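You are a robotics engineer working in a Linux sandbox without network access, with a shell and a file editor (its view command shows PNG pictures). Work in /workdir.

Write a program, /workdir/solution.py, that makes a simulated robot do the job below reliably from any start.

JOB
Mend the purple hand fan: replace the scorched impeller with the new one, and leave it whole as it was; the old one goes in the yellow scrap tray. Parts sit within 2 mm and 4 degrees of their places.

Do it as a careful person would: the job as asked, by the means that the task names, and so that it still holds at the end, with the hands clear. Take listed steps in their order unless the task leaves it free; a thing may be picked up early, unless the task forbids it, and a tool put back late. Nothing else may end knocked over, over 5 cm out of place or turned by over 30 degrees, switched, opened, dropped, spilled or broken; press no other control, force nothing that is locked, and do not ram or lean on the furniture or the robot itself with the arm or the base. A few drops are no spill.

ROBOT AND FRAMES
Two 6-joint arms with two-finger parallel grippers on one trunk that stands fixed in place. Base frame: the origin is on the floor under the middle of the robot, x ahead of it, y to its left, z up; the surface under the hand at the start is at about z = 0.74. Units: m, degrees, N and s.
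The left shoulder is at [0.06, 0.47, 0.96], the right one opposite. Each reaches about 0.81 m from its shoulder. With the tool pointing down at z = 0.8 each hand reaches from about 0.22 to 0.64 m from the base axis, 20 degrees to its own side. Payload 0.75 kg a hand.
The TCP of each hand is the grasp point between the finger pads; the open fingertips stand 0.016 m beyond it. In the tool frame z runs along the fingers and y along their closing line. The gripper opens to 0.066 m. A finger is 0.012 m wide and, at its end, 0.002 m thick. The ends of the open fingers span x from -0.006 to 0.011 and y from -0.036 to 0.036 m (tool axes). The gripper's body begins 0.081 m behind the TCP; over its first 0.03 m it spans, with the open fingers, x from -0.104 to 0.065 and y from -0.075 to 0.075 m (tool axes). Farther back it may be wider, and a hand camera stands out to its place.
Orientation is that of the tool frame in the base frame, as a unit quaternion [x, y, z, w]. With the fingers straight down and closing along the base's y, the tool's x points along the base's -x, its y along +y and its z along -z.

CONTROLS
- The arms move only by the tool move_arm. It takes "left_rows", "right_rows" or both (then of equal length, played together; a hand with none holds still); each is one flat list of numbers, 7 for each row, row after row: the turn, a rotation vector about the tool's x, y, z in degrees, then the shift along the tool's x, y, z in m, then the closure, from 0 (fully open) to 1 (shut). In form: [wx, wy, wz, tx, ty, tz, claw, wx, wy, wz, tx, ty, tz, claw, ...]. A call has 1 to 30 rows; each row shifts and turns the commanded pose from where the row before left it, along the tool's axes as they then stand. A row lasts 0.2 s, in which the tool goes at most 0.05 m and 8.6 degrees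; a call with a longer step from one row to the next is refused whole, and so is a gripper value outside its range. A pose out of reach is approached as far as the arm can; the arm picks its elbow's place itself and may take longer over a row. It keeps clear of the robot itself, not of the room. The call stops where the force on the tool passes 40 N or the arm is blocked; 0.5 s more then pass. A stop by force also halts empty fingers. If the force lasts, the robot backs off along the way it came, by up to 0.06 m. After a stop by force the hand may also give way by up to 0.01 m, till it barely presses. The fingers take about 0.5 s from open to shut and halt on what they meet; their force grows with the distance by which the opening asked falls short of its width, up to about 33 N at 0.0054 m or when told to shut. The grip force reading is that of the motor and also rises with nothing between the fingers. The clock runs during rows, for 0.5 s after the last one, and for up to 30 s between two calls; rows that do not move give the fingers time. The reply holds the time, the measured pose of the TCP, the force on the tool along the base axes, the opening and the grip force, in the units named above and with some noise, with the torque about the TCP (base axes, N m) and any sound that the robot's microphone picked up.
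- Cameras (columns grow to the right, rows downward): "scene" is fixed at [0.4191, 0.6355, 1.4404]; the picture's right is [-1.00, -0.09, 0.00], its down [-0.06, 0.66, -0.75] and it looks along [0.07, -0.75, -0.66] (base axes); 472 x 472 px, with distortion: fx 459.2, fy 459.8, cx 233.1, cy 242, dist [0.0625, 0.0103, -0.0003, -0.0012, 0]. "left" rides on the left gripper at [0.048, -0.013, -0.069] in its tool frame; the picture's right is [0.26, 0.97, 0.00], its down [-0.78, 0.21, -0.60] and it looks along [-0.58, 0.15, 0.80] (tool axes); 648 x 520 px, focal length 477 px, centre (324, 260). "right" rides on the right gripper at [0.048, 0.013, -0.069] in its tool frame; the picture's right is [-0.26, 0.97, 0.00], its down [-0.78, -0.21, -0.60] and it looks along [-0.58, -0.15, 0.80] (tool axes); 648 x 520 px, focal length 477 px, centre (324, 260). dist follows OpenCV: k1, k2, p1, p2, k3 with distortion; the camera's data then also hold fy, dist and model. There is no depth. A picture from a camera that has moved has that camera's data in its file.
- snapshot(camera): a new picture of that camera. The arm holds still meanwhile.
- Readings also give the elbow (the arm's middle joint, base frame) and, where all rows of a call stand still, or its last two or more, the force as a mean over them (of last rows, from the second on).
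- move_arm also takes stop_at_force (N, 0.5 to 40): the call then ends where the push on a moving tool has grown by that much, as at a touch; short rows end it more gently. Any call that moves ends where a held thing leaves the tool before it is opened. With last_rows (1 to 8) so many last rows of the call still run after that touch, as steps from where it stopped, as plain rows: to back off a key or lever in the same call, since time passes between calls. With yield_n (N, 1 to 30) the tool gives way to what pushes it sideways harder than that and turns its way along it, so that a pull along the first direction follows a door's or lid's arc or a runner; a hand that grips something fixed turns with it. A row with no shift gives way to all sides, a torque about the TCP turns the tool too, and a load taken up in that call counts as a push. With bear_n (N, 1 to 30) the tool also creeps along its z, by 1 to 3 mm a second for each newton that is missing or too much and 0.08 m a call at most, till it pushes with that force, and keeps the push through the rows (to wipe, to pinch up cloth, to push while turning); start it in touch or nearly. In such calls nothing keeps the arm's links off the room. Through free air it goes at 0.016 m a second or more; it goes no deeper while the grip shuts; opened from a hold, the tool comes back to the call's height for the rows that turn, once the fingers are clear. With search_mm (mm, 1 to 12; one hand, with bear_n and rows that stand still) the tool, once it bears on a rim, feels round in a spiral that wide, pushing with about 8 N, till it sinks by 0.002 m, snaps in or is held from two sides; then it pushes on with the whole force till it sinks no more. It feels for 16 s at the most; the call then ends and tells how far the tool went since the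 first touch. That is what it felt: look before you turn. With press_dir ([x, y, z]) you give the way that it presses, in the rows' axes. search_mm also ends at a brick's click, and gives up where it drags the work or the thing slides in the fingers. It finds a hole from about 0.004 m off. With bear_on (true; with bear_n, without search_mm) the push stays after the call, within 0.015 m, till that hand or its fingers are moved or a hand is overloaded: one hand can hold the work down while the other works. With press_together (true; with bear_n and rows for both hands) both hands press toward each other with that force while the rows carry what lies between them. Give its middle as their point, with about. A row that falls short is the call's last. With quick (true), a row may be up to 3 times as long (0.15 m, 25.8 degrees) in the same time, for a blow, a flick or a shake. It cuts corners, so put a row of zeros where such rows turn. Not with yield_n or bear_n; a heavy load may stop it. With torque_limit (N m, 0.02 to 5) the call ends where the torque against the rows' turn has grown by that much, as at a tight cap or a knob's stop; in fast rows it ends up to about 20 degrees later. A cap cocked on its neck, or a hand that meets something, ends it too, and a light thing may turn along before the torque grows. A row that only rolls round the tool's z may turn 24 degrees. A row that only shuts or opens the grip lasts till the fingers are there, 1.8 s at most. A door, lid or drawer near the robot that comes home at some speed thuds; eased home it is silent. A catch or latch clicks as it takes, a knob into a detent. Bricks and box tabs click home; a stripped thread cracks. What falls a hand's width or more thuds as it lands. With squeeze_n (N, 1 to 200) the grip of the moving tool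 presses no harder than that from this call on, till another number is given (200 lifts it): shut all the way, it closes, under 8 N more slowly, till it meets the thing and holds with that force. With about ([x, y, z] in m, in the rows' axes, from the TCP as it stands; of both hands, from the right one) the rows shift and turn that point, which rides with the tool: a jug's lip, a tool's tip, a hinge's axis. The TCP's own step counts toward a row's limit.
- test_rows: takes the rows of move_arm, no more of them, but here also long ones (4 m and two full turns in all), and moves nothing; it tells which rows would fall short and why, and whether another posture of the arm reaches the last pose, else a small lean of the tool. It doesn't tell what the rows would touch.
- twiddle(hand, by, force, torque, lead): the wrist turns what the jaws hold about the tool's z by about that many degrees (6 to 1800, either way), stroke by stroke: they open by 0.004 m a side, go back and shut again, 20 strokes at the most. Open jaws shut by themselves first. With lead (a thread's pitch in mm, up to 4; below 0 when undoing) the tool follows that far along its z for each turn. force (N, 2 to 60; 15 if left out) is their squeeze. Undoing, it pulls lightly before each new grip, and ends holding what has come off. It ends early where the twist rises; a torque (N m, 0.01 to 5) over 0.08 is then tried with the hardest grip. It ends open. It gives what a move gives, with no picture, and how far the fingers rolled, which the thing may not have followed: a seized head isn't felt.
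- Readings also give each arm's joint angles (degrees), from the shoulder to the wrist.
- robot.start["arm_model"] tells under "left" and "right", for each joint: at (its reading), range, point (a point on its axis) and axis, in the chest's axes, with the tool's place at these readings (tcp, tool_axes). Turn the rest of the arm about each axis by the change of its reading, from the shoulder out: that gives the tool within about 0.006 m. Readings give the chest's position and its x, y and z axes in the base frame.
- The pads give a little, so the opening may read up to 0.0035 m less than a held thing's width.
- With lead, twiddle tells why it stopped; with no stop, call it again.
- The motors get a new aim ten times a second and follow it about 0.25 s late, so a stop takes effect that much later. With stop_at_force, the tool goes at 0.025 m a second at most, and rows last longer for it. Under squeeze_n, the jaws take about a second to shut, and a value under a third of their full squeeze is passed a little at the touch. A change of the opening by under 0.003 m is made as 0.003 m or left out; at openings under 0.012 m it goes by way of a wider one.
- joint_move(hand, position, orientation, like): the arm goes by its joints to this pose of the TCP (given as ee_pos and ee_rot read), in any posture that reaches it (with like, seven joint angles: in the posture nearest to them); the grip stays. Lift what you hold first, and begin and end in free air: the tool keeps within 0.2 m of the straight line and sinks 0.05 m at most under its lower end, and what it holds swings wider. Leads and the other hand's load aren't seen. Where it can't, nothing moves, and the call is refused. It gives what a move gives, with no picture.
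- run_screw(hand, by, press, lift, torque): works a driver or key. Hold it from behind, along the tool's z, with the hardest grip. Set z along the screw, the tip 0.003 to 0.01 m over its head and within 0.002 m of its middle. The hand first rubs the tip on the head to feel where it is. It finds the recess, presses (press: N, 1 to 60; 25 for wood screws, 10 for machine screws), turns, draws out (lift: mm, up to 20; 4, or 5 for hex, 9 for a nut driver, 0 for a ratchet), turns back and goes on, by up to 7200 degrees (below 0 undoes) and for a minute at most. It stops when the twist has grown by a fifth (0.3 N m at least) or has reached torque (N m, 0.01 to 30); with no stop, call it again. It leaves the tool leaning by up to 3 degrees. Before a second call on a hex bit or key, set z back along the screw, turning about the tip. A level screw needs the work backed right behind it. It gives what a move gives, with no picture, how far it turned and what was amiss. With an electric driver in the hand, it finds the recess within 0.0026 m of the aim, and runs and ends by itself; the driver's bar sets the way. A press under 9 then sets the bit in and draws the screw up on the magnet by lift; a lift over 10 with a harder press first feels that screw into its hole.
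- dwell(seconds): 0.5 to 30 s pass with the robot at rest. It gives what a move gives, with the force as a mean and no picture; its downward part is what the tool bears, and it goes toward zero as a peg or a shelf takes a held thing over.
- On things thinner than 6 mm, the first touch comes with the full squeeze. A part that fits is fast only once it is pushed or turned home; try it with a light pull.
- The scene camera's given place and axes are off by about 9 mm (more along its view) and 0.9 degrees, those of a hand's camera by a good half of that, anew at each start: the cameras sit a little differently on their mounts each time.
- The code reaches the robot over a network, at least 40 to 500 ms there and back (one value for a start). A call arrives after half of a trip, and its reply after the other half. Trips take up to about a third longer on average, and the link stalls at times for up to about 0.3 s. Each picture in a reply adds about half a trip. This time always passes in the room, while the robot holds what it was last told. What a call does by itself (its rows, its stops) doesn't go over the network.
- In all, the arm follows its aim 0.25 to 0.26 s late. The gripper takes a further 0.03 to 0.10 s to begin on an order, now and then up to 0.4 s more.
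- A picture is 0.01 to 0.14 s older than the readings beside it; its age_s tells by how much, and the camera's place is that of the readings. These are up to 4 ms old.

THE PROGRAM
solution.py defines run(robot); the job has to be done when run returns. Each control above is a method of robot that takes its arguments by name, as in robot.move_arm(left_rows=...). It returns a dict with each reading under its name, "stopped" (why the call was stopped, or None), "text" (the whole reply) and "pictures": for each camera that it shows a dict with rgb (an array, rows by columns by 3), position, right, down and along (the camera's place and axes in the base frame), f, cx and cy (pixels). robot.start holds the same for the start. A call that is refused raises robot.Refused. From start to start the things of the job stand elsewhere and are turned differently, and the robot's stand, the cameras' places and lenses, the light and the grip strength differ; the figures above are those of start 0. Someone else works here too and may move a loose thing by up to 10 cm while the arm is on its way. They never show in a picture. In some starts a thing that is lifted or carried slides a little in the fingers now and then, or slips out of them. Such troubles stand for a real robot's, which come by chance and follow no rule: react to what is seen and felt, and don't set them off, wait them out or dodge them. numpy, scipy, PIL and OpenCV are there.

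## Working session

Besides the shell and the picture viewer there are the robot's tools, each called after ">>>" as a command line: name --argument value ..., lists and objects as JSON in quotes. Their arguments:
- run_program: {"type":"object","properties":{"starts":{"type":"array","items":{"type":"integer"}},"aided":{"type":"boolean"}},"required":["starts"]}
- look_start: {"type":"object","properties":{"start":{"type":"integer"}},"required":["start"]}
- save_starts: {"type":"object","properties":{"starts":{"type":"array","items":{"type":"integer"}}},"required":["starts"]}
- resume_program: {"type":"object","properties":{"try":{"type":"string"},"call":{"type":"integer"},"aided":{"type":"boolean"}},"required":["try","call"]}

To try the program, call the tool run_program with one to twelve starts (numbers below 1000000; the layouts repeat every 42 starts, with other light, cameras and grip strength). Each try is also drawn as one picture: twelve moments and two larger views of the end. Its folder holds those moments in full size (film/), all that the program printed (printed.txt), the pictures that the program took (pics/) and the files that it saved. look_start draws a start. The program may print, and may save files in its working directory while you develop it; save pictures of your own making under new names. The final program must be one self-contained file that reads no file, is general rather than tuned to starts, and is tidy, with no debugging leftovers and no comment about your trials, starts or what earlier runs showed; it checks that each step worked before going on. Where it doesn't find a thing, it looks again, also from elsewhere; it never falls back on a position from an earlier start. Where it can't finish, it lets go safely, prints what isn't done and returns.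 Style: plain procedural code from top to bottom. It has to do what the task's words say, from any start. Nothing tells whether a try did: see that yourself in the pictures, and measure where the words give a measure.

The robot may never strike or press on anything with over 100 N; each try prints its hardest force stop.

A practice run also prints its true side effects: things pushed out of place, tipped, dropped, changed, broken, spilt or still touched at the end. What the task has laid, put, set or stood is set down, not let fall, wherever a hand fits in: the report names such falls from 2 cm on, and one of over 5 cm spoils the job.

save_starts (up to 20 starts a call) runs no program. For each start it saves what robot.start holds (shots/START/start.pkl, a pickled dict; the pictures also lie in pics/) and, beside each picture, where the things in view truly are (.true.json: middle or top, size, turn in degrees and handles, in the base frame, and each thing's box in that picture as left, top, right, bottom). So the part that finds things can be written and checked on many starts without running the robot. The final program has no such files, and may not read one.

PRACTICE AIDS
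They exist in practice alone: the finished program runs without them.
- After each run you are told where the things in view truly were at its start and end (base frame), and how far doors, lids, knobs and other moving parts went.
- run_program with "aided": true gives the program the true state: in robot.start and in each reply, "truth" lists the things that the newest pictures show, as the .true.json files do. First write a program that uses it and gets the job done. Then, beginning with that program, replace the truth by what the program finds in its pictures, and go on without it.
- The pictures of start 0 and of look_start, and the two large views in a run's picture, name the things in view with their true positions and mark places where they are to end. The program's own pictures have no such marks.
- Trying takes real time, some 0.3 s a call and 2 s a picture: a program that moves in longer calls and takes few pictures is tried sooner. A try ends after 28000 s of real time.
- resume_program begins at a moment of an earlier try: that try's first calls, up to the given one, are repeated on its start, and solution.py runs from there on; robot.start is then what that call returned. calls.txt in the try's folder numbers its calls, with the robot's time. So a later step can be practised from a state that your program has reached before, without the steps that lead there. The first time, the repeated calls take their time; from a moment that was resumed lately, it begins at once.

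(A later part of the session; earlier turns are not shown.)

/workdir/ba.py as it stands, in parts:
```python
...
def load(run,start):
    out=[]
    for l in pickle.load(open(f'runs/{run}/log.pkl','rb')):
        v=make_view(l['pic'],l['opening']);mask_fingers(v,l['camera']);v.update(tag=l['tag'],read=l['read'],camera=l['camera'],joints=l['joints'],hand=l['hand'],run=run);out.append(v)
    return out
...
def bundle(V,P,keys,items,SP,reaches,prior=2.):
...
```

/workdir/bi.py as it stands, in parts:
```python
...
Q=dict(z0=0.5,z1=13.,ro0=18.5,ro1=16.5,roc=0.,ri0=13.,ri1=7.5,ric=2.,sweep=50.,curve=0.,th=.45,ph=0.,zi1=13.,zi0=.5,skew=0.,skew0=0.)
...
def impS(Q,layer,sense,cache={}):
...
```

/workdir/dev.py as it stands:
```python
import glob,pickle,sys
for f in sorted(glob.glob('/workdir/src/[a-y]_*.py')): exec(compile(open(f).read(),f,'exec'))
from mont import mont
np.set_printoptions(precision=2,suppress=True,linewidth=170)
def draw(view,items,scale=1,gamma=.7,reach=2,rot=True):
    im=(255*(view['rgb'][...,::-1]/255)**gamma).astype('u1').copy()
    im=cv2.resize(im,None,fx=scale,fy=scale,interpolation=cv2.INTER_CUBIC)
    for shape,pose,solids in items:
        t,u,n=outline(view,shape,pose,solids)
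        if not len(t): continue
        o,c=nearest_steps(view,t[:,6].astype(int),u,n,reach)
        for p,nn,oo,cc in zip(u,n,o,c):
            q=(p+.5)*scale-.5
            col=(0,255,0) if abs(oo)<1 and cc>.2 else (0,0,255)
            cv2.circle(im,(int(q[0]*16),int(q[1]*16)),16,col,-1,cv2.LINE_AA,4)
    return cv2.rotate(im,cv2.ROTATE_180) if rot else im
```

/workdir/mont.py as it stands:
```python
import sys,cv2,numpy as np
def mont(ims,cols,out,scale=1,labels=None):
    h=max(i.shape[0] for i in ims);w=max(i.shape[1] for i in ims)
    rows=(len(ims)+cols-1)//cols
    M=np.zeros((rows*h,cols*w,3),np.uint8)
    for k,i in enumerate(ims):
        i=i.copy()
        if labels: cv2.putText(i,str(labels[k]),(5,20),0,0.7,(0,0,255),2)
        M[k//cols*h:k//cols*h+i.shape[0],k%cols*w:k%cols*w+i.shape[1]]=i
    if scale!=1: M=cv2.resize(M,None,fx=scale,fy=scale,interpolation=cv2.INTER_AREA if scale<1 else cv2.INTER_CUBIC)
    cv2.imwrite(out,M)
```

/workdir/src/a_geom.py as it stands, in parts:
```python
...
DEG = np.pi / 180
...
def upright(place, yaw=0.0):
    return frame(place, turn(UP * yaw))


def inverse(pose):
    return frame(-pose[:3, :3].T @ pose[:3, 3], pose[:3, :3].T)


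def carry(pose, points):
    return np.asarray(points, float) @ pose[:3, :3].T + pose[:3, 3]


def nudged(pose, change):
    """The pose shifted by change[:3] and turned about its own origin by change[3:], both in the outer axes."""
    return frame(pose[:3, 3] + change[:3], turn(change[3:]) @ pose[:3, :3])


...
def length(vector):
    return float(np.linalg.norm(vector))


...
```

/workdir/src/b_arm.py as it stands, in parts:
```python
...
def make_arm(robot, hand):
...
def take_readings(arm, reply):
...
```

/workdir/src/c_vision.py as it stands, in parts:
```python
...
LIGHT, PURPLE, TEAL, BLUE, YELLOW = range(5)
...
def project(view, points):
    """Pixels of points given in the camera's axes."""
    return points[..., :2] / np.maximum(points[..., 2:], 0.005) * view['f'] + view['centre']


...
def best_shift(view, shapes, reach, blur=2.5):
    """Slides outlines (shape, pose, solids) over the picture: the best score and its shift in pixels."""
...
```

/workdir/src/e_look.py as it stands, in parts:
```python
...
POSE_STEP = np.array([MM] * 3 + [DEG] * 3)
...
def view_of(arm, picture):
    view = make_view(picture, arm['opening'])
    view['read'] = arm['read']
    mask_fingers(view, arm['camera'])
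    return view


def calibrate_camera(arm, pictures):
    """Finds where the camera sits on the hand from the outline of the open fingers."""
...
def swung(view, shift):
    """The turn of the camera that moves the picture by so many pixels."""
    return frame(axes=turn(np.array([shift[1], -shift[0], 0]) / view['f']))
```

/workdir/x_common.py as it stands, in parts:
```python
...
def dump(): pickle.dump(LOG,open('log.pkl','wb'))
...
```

View /workdir/v/a.png

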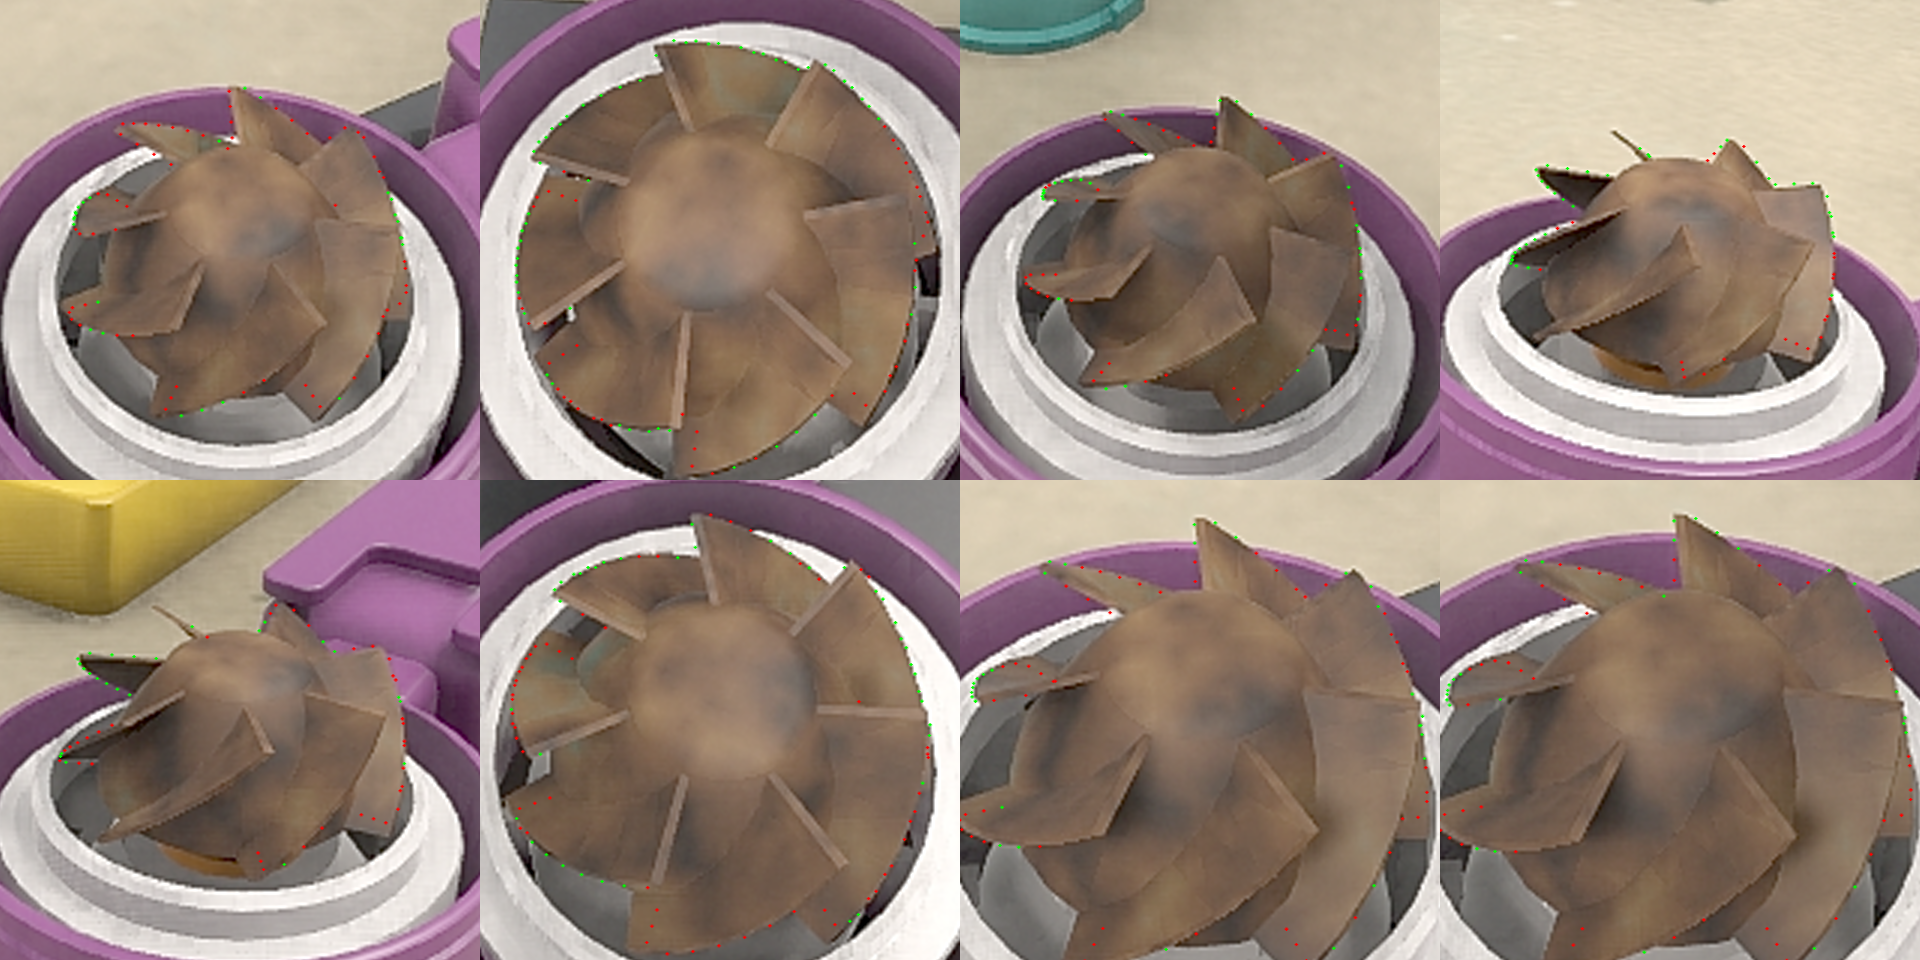

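```bash
cd /workdir; cat > bi2.py <<'E'
from bi import *
V=pickle.load(open('Vimp.pkl','rb'))
for v in V: v['layer']=(YELLOW,1)
class R:pass
r=R();r.start=pickle.load(open(f'shots/0/start.pkl','rb'));a=make_arm(r,'left');calibrate_camera(a,[r.start['pictures']['left']])
log=pickle.load(open('runs/004_start0/log.pkl','rb'))
Q['ph']=24;Q['sweep']=55
for i in(9,10):
    take_readings(a,log[i][0]);v=view_of(a,log[i][1]['pictures']['left']);cam=nudged(a['read'],POSE_STEP*[0,0,1,2,-.7,1])@a['camera']
    c=[]
    for ph in range(0,52,4):
        T=inverse(cam)@upright([.58,.071,.74],ph*DEG);s,sh=best_shift(v,[(impS(Q,TEAL,1,{}),T,())],60);c.append((s,ph,inverse(swung(v,sh))@T))
    s,ph,v['T']=max(c,key=lambda c:c[0]);print(s,ph);v['layer']=(TEAL,1);v['new']=1;V.append(v)
for v in V: v['x']=np.zeros(6);v['cache']={}
def items(Q,v,x):
    k=1 if 'new' in v else .02
    return [(impS(Q,*v['layer'],v['cache']),v['T']@nudged(np.eye(4),x*k),())]
SP=POSE_STEP*[4,4,4,3,3,6]
for reach in(6,5,4,3,3,2,2):
    for v in V:v['cache'].clear()
    bundle(V,Q,list(Q),items,SP,(reach,))
pickle.dump(Q,open('Q.pkl','wb'))
def crop(v,its):
    im=draw(v,its,3,.6,rot=False);c=(project(v,carry(v['T'],[0,0,.007]))*3).astype(int)+400
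    im=cv2.copyMakeBorder(im,400,400,400,400,0);return cv2.rotate(im[c[1]-240:c[1]+240,c[0]-240:c[0]+240],cv2.ROTATE_180)
mont([crop(v,items(Q,v,v['x'])) for v in V[2:]],4,'v/a.png')
print([v['x']/POSE_STEP for v in V[-2:]])
E
python3 bi2.py | tail -4 | cut -c1-600; python3 -c "
import pickle;print({k:round(v,2) for k,v in pickle.load(open('P.pkl','rb')).items()})"
```

```text
{'z0': (-0.0, 0.07), 'z1': (12.83, 0.07), 'ro0': (18.79, 0.03), 'ro1': (16.28, 0.04), 'roc': (0.05, 0.03), 'ri0': (13.67, 2.51), 'ri1': (6.93, 3.33), 'ric': (2.0, 3.65), 'sweep': (54.64, 0.25), 'curve': (-0.04, 0.22), 'th': (0.47, 0.03), 'ph': (24.28, 0.2), 'zi1': (12.84, 0.13), 'zi0': (-0.0, 0.12), 'skew': (-4.36, 1.54), 'skew0': (-5.39, 2.65)}
2 median 0.194 in 0.981
{'z0': (-0.0, 0.07), 'z1': (12.84, 0.07), 'ro0': (18.79, 0.03), 'ro1': (16.28, 0.04), 'roc': (0.05, 0.03), 'ri0': (13.65, 2.51), 'ri1': (6.91, 3.3), 'ric': (2.0, 3.65), 'sweep': (54.66, 0.25), 'curve': (-0.05, 0.22), 'th': (0.47, 0.03), 'ph': (24.29, 0.2), 'zi1': (12.82, 0.12), 'zi0': (-0.0, 0.12), 'skew': (-4.4, 1.62), 'skew0': (-5.38, 2.65)}
[array([-0.07,  0.25,  0.99,  0.79, -0.48,  1.45]), array([-0.76,  0.45,  0.89,  0.92, -0.43,  1.6 ])]
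{'c_in': 27.07, 'c_inz': 27.44, 'c_hub': 7.13, 'c_out': 30.51, 'c_outz': 26.56, 'c_band': 16.28, 'c_bandr': 30.9, 'c_spoke': 0.71, 'c_footz': 0.2, 'c_footr': 30.87, 'c_r1': 13.43, 'c_r1o': 14.85, 'c_r2': 20.5, 'c_r2o': 21.91, 'p_x': 40.0, 'p_y1': 39.97, 'p_y0': -151.95, 'p_tx': 11.89, 'p_ty': 62.07, 'p_z': 5.27, 'p_tz': 3.21, 'p_ring': 31.56, 'p_ringz': 14.13, 'b_out': 30.42, 'b_outz': 41.27, 'b_in': 28.55, 'b_inz': 41.86, 'b_sh': 25.22, 'b_shz': 38.48, 'b_sp': 19.32, 'b_spz': 43.05, 'b_r': 30.99, 'h_x': 18.1, 'h_z': 47.0, 'h_end': -143.99, 'h_bx': 18.02, 'h_bz': 23.41, 'd_out': 22.27, 'd_outz': 24.97, 'd_in': 17.17, 'd_inz': 25.18, 'd_inf': 17.66, 'd_infz': 25.77, 'd_r': 23.08, 'd_fl': 25.67, 'd_flz': 2.76, 'd_fl2': 25.88, 'd_lug': 27.01, 'd_lw': 3.96, 'd_lz': 4.0, 'd_l0': 0.57, 'd_ang': 30.4}
```

View /workdir/v/a.png

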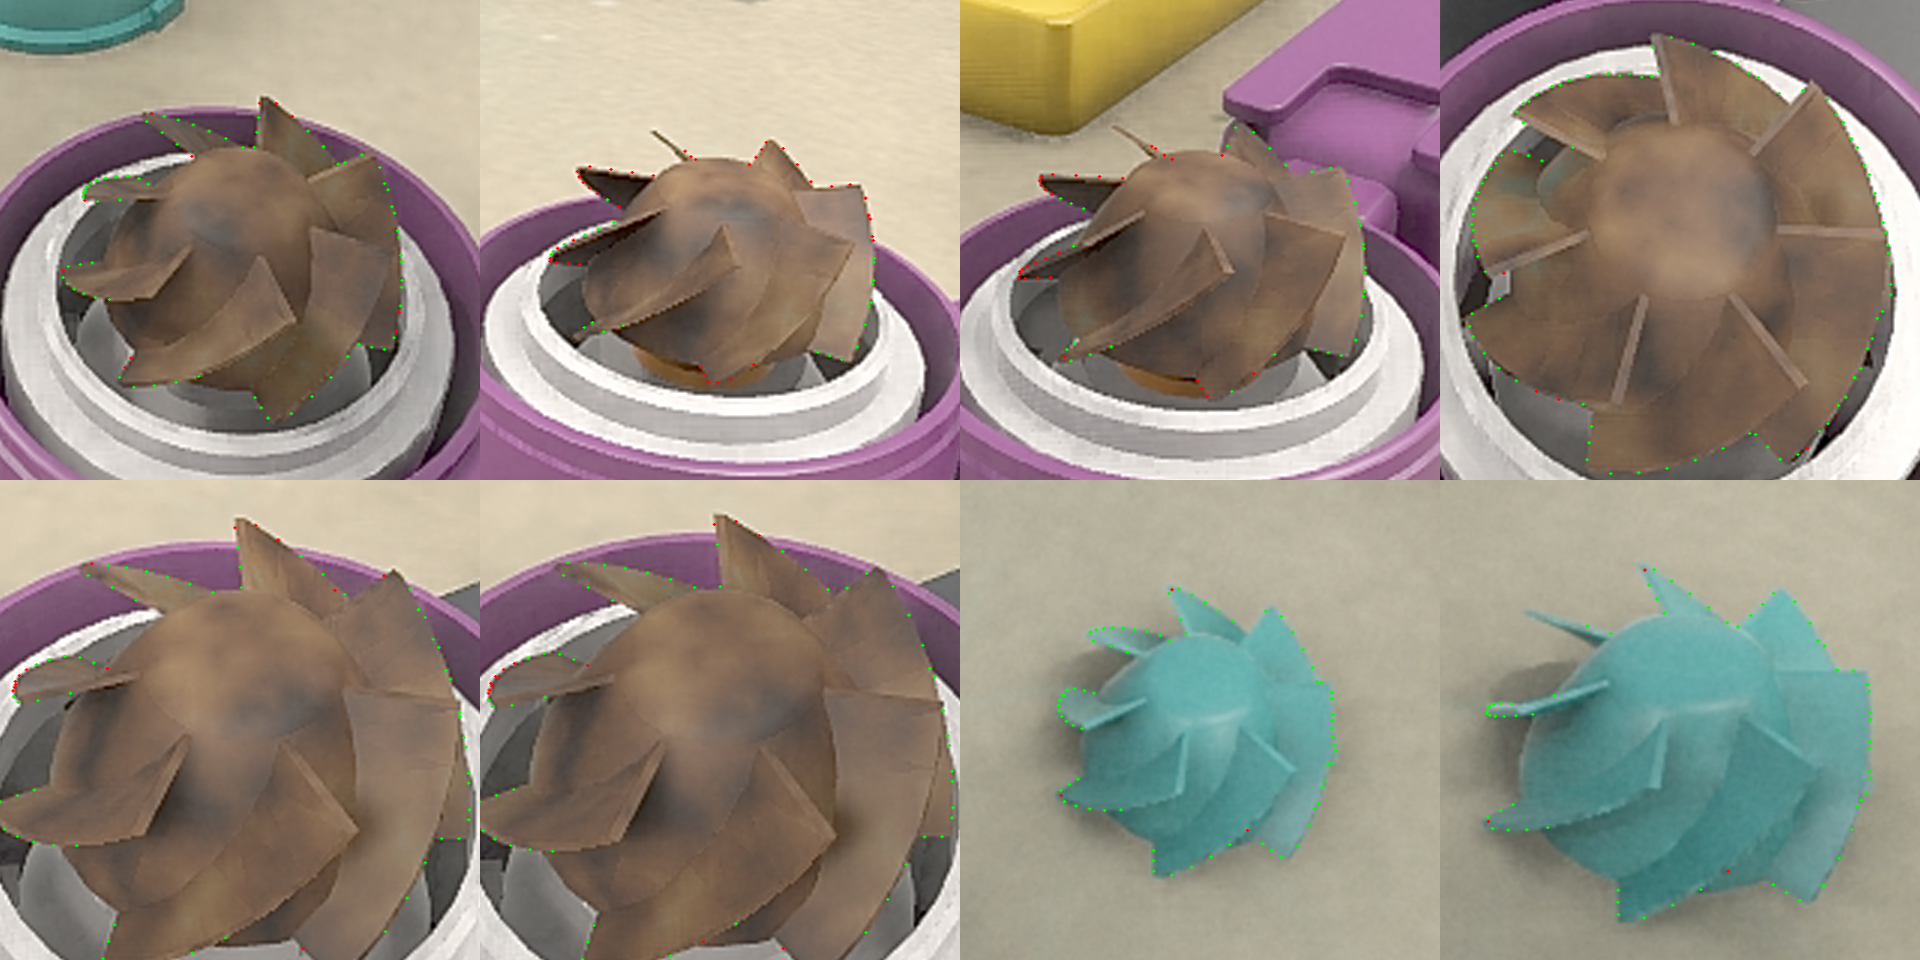

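```bash
cd /workdir; cat > t7.py <<'E'
from dev import *
import json
ims=[cv2.imread(f'shots/{s}/pics/000_scene.png') for s in range(1,31,2)]
mont(ims,5,'v/a.png',.8,list(range(1,31,2)))
for s in range(31):
    T={}
    for c in('scene','left','right'):
        for t in json.load(open(f'shots/{s}/pics/000_{c}.true.json'))['things']:
            if 'centre' in t:T[t['name']]=t
    h=np.array(T['rear cup']['centre'][:2]) if 'rear cup' in T else None
    st=pickle.load(open(f'shots/{s}/start.pkl','rb'))
    f=lambda n:'%s %s %4d L%.2f R%.2f'%(T[n]['centre'][:2],((np.array(T[n]['centre'][:2])-h)*1000).astype(int),T[n]['yaw'],length(np.array(T[n]['centre'][:2])-[.06,.47]),length(np.array(T[n]['centre'][:2])-[.06,-.47])) if n in T and h is not None else '-'
    print(s,h,'imp',f('new impeller'),'tray',f('yellow scrap tray'))
print(st['arm_model']['left']['range'],st['arm_model']['right']['range'],st['chest position'])
E
python3 t7.py
```

```text
0 [0.46 0.1 ] imp [0.58, 0.071] [124 -24]  -72 L0.66 R0.75 tray [0.57, -0.055] [ 114 -150]  -90 L0.73 R0.66
1 [0.46 0.1 ] imp [0.495, -0.203] [  39 -298]  137 L0.80 R0.51 tray [0.57, -0.055] [ 114 -150]  -90 L0.73 R0.66
2 [0.41 0.1 ] imp [0.25, 0.003] [-155  -92]  -24 L0.50 R0.51 tray [0.52, -0.055] [ 114 -150]  -90 L0.70 R0.62
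3 [0.41 0.14] imp [0.352, -0.093] [ -53 -238]  118 L0.63 R0.48 tray [0.52, -0.005] [ 114 -150]  -90 L0.66 R0.65
4 [0.51 0.1 ] imp [0.498, -0.121] [  -7 -216]  156 L0.74 R0.56 tray -
5 [0.41 0.1 ] imp [0.299, 0.001] [-106  -94]  123 L0.53 R0.53 tray [0.52, -0.055] [ 114 -150]  -90 L0.70 R0.62
6 [0.46 0.14] imp [0.357, 0.092] [-98 -52] -139 L0.48 R0.64 tray [0.57, -0.005] [ 114 -150]  -90 L0.70 R0.69
7 [0.46 0.14] imp [0.495, 0.252] [ 39 107]  121 L0.49 R0.84 tray [0.57, -0.005] [ 114 -150]  -90 L0.70 R0.69
8 [0.35 0.1 ] imp [0.465, 0.181] [110  86]  -47 L0.50 R0.77 tray [0.47, -0.055] [ 114 -150]  -90 L0.67 R0.58
9 [0.46 0.04] imp [0.358, -0.166] [ -97 -211] -164 L0.70 R0.43 tray [0.344, 0.02] [-111  -24]   -9 L0.53 R0.57
10 [0.46 0.04] imp [0.35, -0.3] [-105 -345]   94 L0.82 R0.34 tray [0.57, -0.105] [ 114 -150]  -90 L0.77 R0.63
11 [0.41 0.14] imp [0.237, 0.1] [-168  -44]  102 L0.41 R0.60 tray [0.52, -0.005] [ 114 -150]  -90 L0.66 R0.65
12 [0.41 0.1 ] imp [0.284, 0.1] [-121    5]   73 L0.43 R0.61 tray [0.301, -0.096] [-104 -191]  -93 L0.62 R0.44
13 [0.35 0.1 ] imp [0.243, 0.004] [-111  -91]  104 L0.50 R0.51 tray [0.47, -0.055] [ 114 -150]  -90 L0.67 R0.58
14 [0.46 0.14] imp [0.36, 0.113] [-95 -31]   10 L0.47 R0.66 tray [0.57, -0.005] [ 114 -150]  -90 L0.70 R0.69
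15 [0.35 0.2 ] imp [0.469, 0.189] [113  -6]   91 L0.50 R0.78 tray [0.47, 0.045] [ 114 -150]  -90 L0.59 R0.66
16 [0.35 0.14] imp [0.499, 0.164] [144  19]  153 L0.54 R0.77 tray [0.47, -0.005] [ 114 -150]  -90 L0.63 R0.62
17 [0.41 0.04] imp [0.326, -0.245] [ -79 -290]  -44 L0.76 R0.35 tray [0.52, -0.105] [ 114 -150]  -90 L0.74 R0.59
18 [0.46 0.14] imp [0.349, 0.096] [-106  -48]  -89 L0.47 R0.64 tray [0.57, -0.005] [ 114 -150]  -90 L0.70 R0.69
19 [0.46 0.2 ] imp [0.428, -0.041] [ -27 -236] -104 L0.63 R0.57 tray [0.57, 0.045] [ 114 -150]  -90 L0.66 R0.72
20 [0.41 0.04] imp [0.277, -0.124] [-128 -168]   98 L0.63 R0.41 tray [0.52, -0.105] [ 114 -150]  -90 L0.74 R0.59
21 [0.41 0.14] imp [0.321, 0.021] [ -84 -123]  105 L0.52 R0.56 tray [0.52, -0.005] [ 114 -150]  -90 L0.66 R0.65
22 [0.41 0.1 ] imp [0.244, 0.022] [-161  -73]   15 L0.48 R0.53 tray [0.52, -0.055] [ 114 -150]  -90 L0.70 R0.62
23 [0.41 0.04] imp [0.431, -0.181] [  25 -225]   79 L0.75 R0.47 tray [0.52, -0.105] [ 114 -150]  -90 L0.74 R0.59
24 [0.35 0.1 ] imp [0.236, 0.139] [-119   44]   63 L0.37 R0.63 tray [0.328, -0.138] [ -26 -233]  152 L0.66 R0.43
25 [0.46 0.04] imp [0.548, -0.038] [ 93 -82] -102 L0.70 R0.65 tray [0.321, -0.052] [-134  -97]  -92 L0.58 R0.49
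26 [0.35 0.1 ] imp [0.277, -0.237] [ -77 -331] -168 L0.74 R0.32 tray [0.47, -0.055] [ 114 -150]  -90 L0.67 R0.58
27 [0.46 0.1 ] imp [0.353, -0.003] [-102  -98] -147 L0.56 R0.55 tray [0.57, -0.055] [ 114 -150]  -90 L0.73 R0.66
28 [0.41 0.14] imp [0.288, 0.002] [-117 -143]  -89 L0.52 R0.52 tray [0.52, -0.005] [ 114 -150]  -90 L0.66 R0.65
29 [ 0.41 -0.01] imp [0.307, 0.071] [-98  76]  137 L0.47 R0.59 tray [0.52, -0.155] [ 114 -150]  -90 L0.78 R0.56
30 [0.41 0.1 ] imp [0.541, 0.113] [136  18] -101 L0.60 R0.76 tray [0.52, -0.055] [ 114 -150]  -90 L0.70 R0.62
[[-175.0, 175.0], [-104.0, 70.0], [0.0, 0.0], [2.0, 178.0], [-175.0, 175.0], [-105.0, 126.0], [-175.0, 175.0]] [[-175.0, 175.0], [-104.0, 70.0], [0.0, 0.0], [2.0, 178.0], [-175.0, 175.0], [-105.0, 126.0], [-175.0, 175.0]] [0.0001, 0.0, 0.9601]
```

View /workdir/v/a.png

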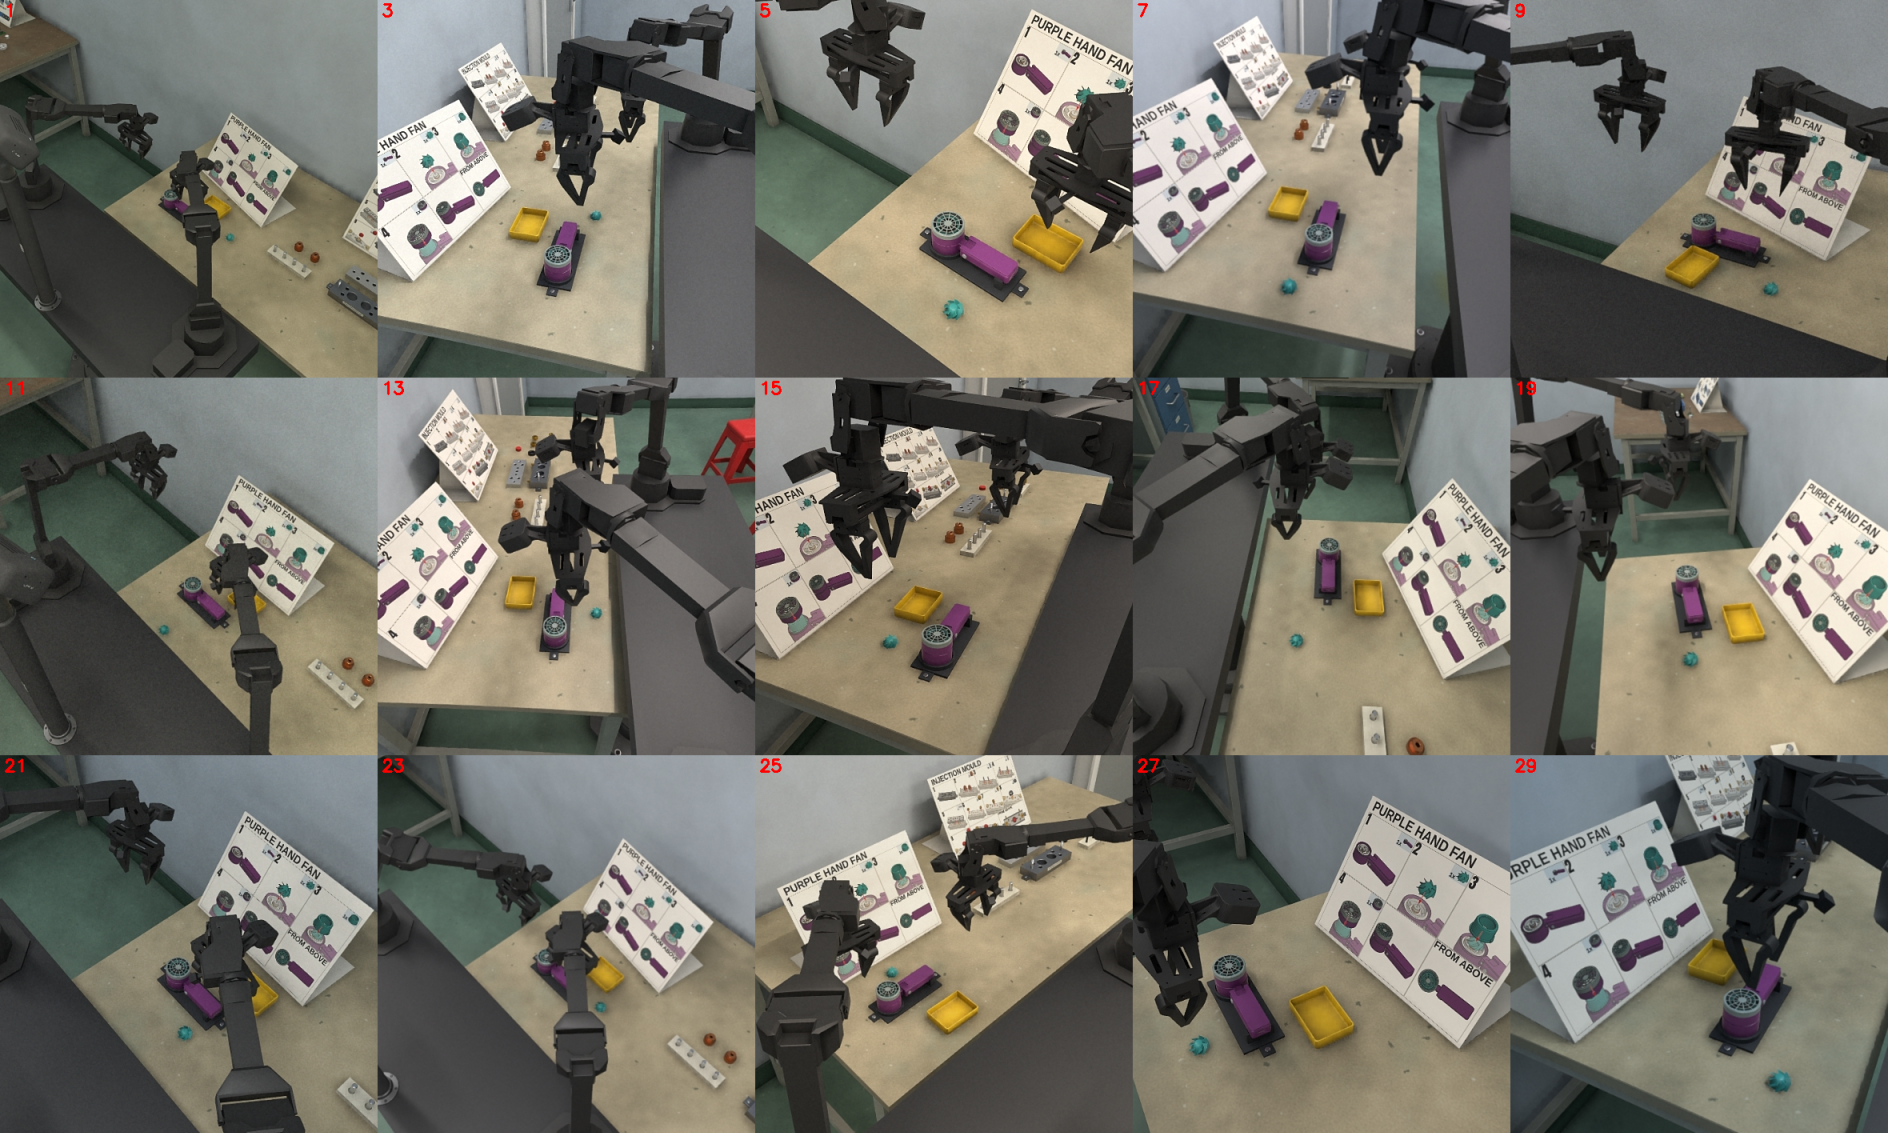

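```bash
cd /workdir; cat > t7.py <<'E'
from dev import *
def ray(s,u):
    p=pickle.load(open(f'shots/{s}/start.pkl','rb'))['pictures']['scene']
    K=np.array([[p['f'],0,p['cx']],[0,p.get('fy',p['f']),p['cy']],[0,0,1]])
    q=cv2.undistortPoints(np.array([[u]],float),K,np.array(p.get('dist',[0]*5),float))[0,0]
    return np.array(p['position']),q[0]*np.array(p['right'])+q[1]*np.array(p['down'])+np.array(p['along'])
A=[];b=[]
for s,u in((3,(340,250)),(27,(70,365)),(9,(235,402)),(25,(271,311)),(5,(110,388)),(11,(166,335))):
    o,d=ray(s,u);n=np.array([d[2],-d[0]]);n/=length(n);A.append(n);b.append(n@o[[0,2]]);print(s,o,d)
x=np.linalg.lstsq(np.array(A),np.array(b),rcond=None)[0];print(x*1000,(np.array(A)@x-b)*1000)
def onT(s,u): o,d=ray(s,u);return (o+d*(.74-o[2])/d[2])*1000
m=lambda x,y,k:((x-378*(k%5))/.8,(y-378*(k//5))/.8)
print('leaflet 27',onT(27,m(1316,921,13)),onT(27,m(1460,1048,13)))
print('leaflet 19',onT(19,m(1750,565,9)),onT(19,m(1860,672,9)),'table corner',onT(19,m(1604,565,9)))
print('leaflet 17',onT(17,m(1383,555,8)),onT(17,m(1443,678,8)),'corner',onT(17,m(1269,522,8)))
print('leaflet 29',onT(29,m(1548,1085,14)))
print('leaflet 13',onT(13,m(425,668,6)),onT(13,m(497,565,6)),'corner',onT(13,m(612,713,6)))
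print('leaflet 15',onT(15,m(795,683,7)),onT(15,m(912,565,7)))
print('leaflet 7',onT(7,m(1166,270,3)),onT(7,m(1266,172,3)),'corner',onT(7,m(1412,362,3)))
E
python3 t7.py
```

```text
3 [0.27 0.7  1.37] [-0.05 -0.85 -0.58]
27 [ 0.29 -0.57  1.5 ] [ 0.05  0.64 -0.83]
9 [-0.48 -0.42  1.5 ] [ 0.65  0.33 -0.73]
25 [-0.28  0.56  1.73] [ 0.43 -0.51 -0.75]
5 [-0.09 -0.28  1.53] [ 0.3   0.48 -0.88]
11 [-0.29 -0.6   2.21] [ 0.26  0.45 -0.87]
[241.83 697.62] [-29.97  96.63  -9.67  69.91 -46.7  -78.88]
leaflet 27 [697.76 223.44 740.  ] [ 762.4  -208.67  740.  ]
leaflet 19 [655.58 323.98 740.  ] [ 773.6  -102.31  740.  ] table corner [212.31 401.71 740.  ]
leaflet 17 [555.5   67.04 740.  ] [ 664.36 -329.71  740.  ] corner [168.68 209.31 740.  ]
leaflet 29 [617.15 244.9  740.  ]
leaflet 13 [677.49 205.55 740.  ] [ 567.31 -163.15  740.  ] corner [205.05 292.47 740.  ]
leaflet 15 [605.25 341.87 740.  ] [ 631.53 -188.67  740.  ]
leaflet 7 [787.21 258.47 740.  ] [ 700.33 -154.61  740.  ] corner [254.39 355.71 740.  ]
```

```bash
cd /workdir; cat > t7.py <<'E'
from dev import *
ims=[]
for s in (27,3,17,9,25,13):
    p=pickle.load(open(f'shots/{s}/start.pkl','rb'))['pictures']['scene'];im=p['rgb'][...,::-1].copy();print(im.shape,p['f'],p['cx'],p['cy'])
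    im=cv2.resize(im,(640,640));k=640/p['rgb'].shape[0]
    K=np.array([[p['f'],0,p['cx']],[0,p.get('fy',p['f']),p['cy']],[0,0,1]]);Rm=np.array([p['right'],p['down'],p['along']])
    def pr(P): return cv2.projectPoints((np.array(P,float)-p['position'])@Rm.T,np.zeros(3),np.zeros(3),K,np.array(p['dist'],float))[0][:,0]*k
    for x,z,c in((.2,.74,(0,0,255)),(.2,.84,(0,255,0)),(.15,.84,(255,0,0)),(.6,.74,(0,255,255)),(.7,.74,(255,0,255))):
        cv2.polylines(im,[pr([[x,y,z] for y in np.linspace(-.3,.4,8)]).astype('i4')],False,c,1)
    ims.append(im)
mont(ims,3,'v/a.png',1,(27,3,17,9,25,13))
E
python3 t7.py
```

```text
(472, 472, 3) 637.0 233.1 242.0
(472, 472, 3) 448.6 233.1 242.0
(472, 472, 3) 410.0 233.1 242.0
(472, 472, 3) 637.0 233.1 242.0
(472, 472, 3) 637.0 233.1 242.0
(472, 472, 3) 407.0 233.1 242.0
```

View /workdir/v/a.png

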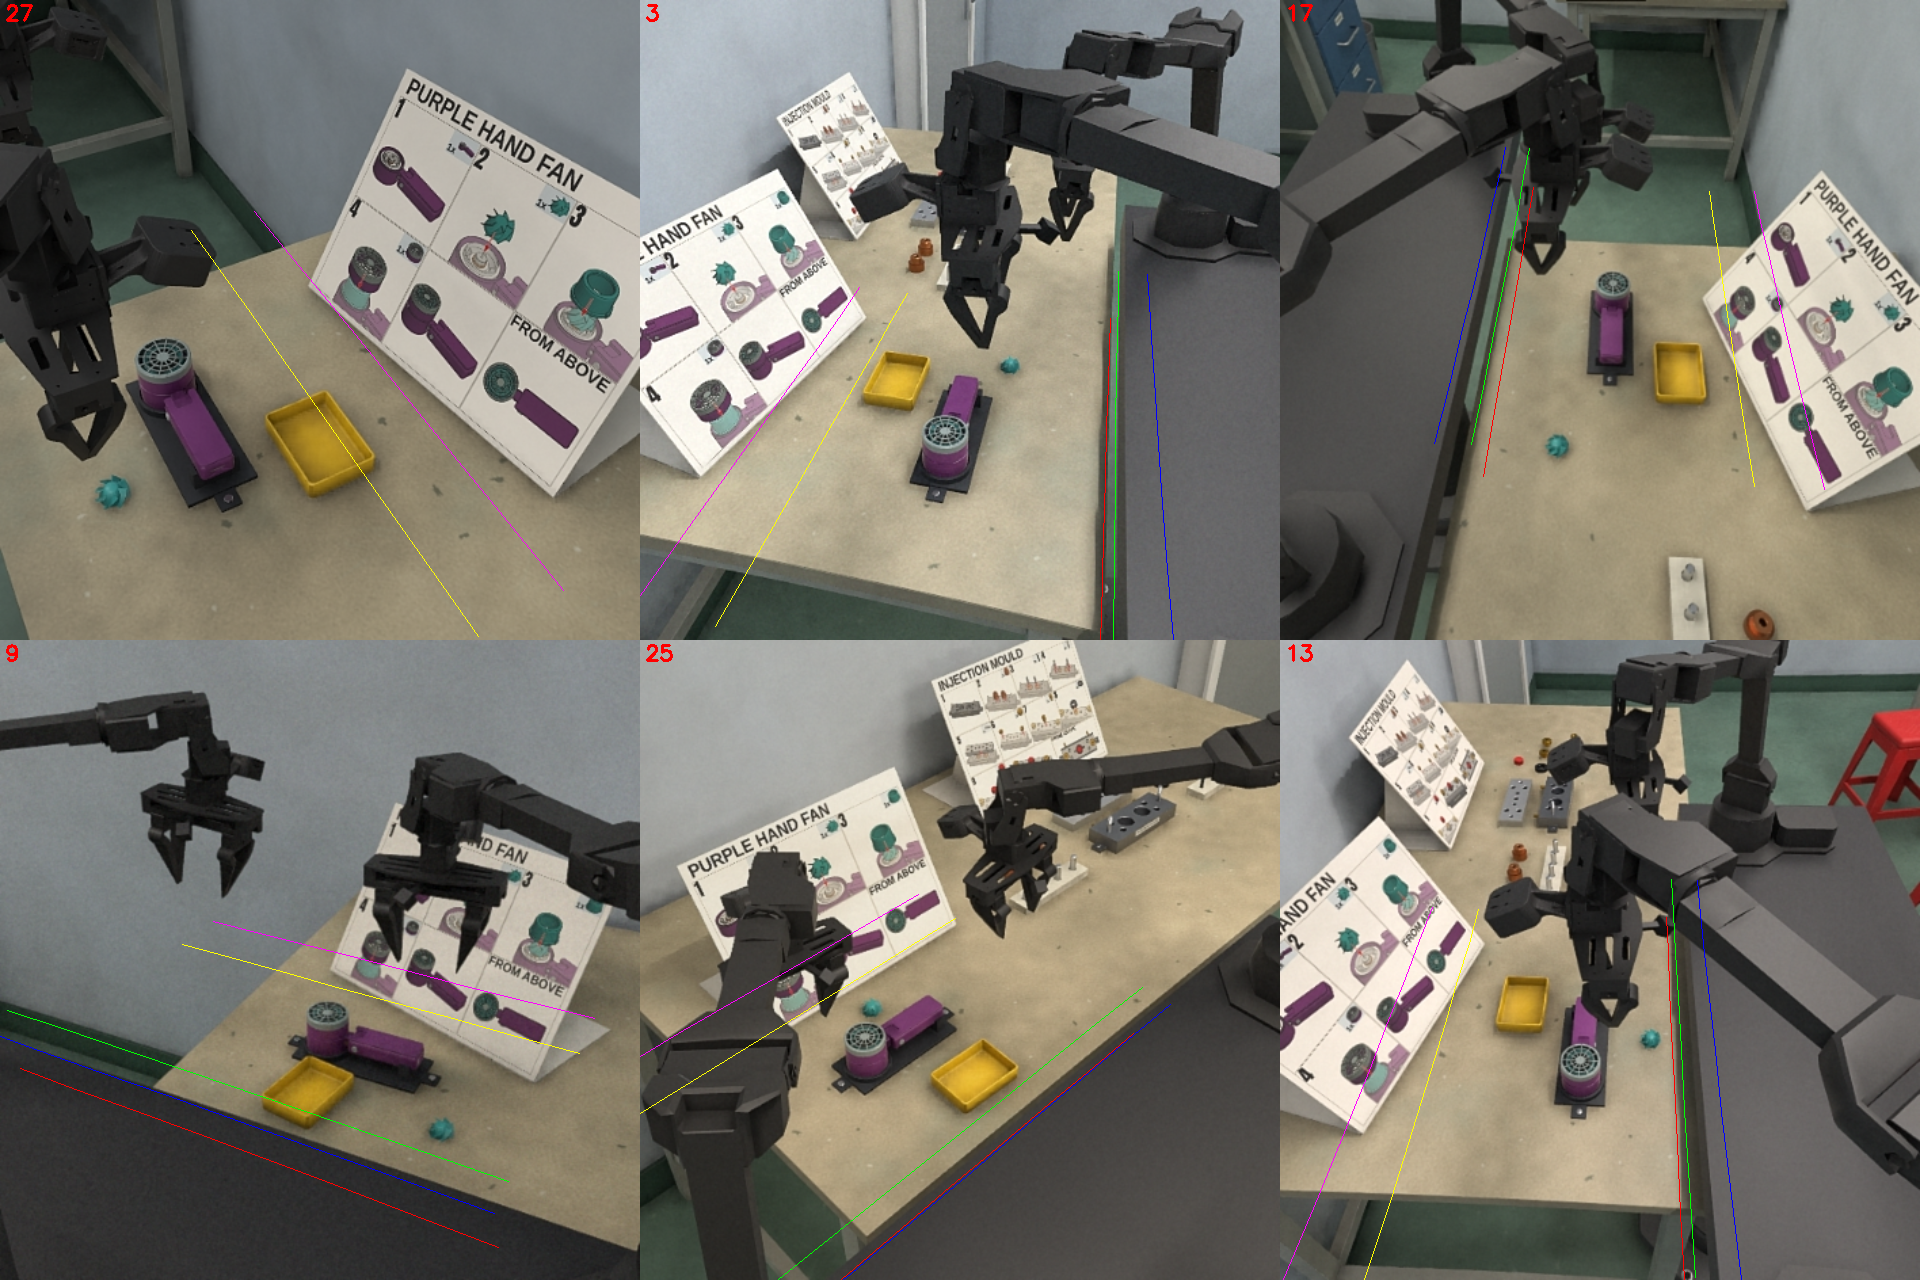

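```bash
cd /workdir; cat > t7.py <<'E'
from dev import *
L=pickle.load(open('runs/009_start2/log.pkl','rb'))
g=lambda i:(255*(i/255)**.7).astype('u1')
T=[l for l in L if l['tag'] in('gripped','lift','cupheld','cupfree','ductheld','ductfree')]
mont([g(cv2.rotate(l['pic']['rgb'][...,::-1].copy(),cv2.ROTATE_180)) for l in T],3,'v/a.png',1,[l['tag'] for l in T])
E
python3 t7.py
```

```text
(no output)
```

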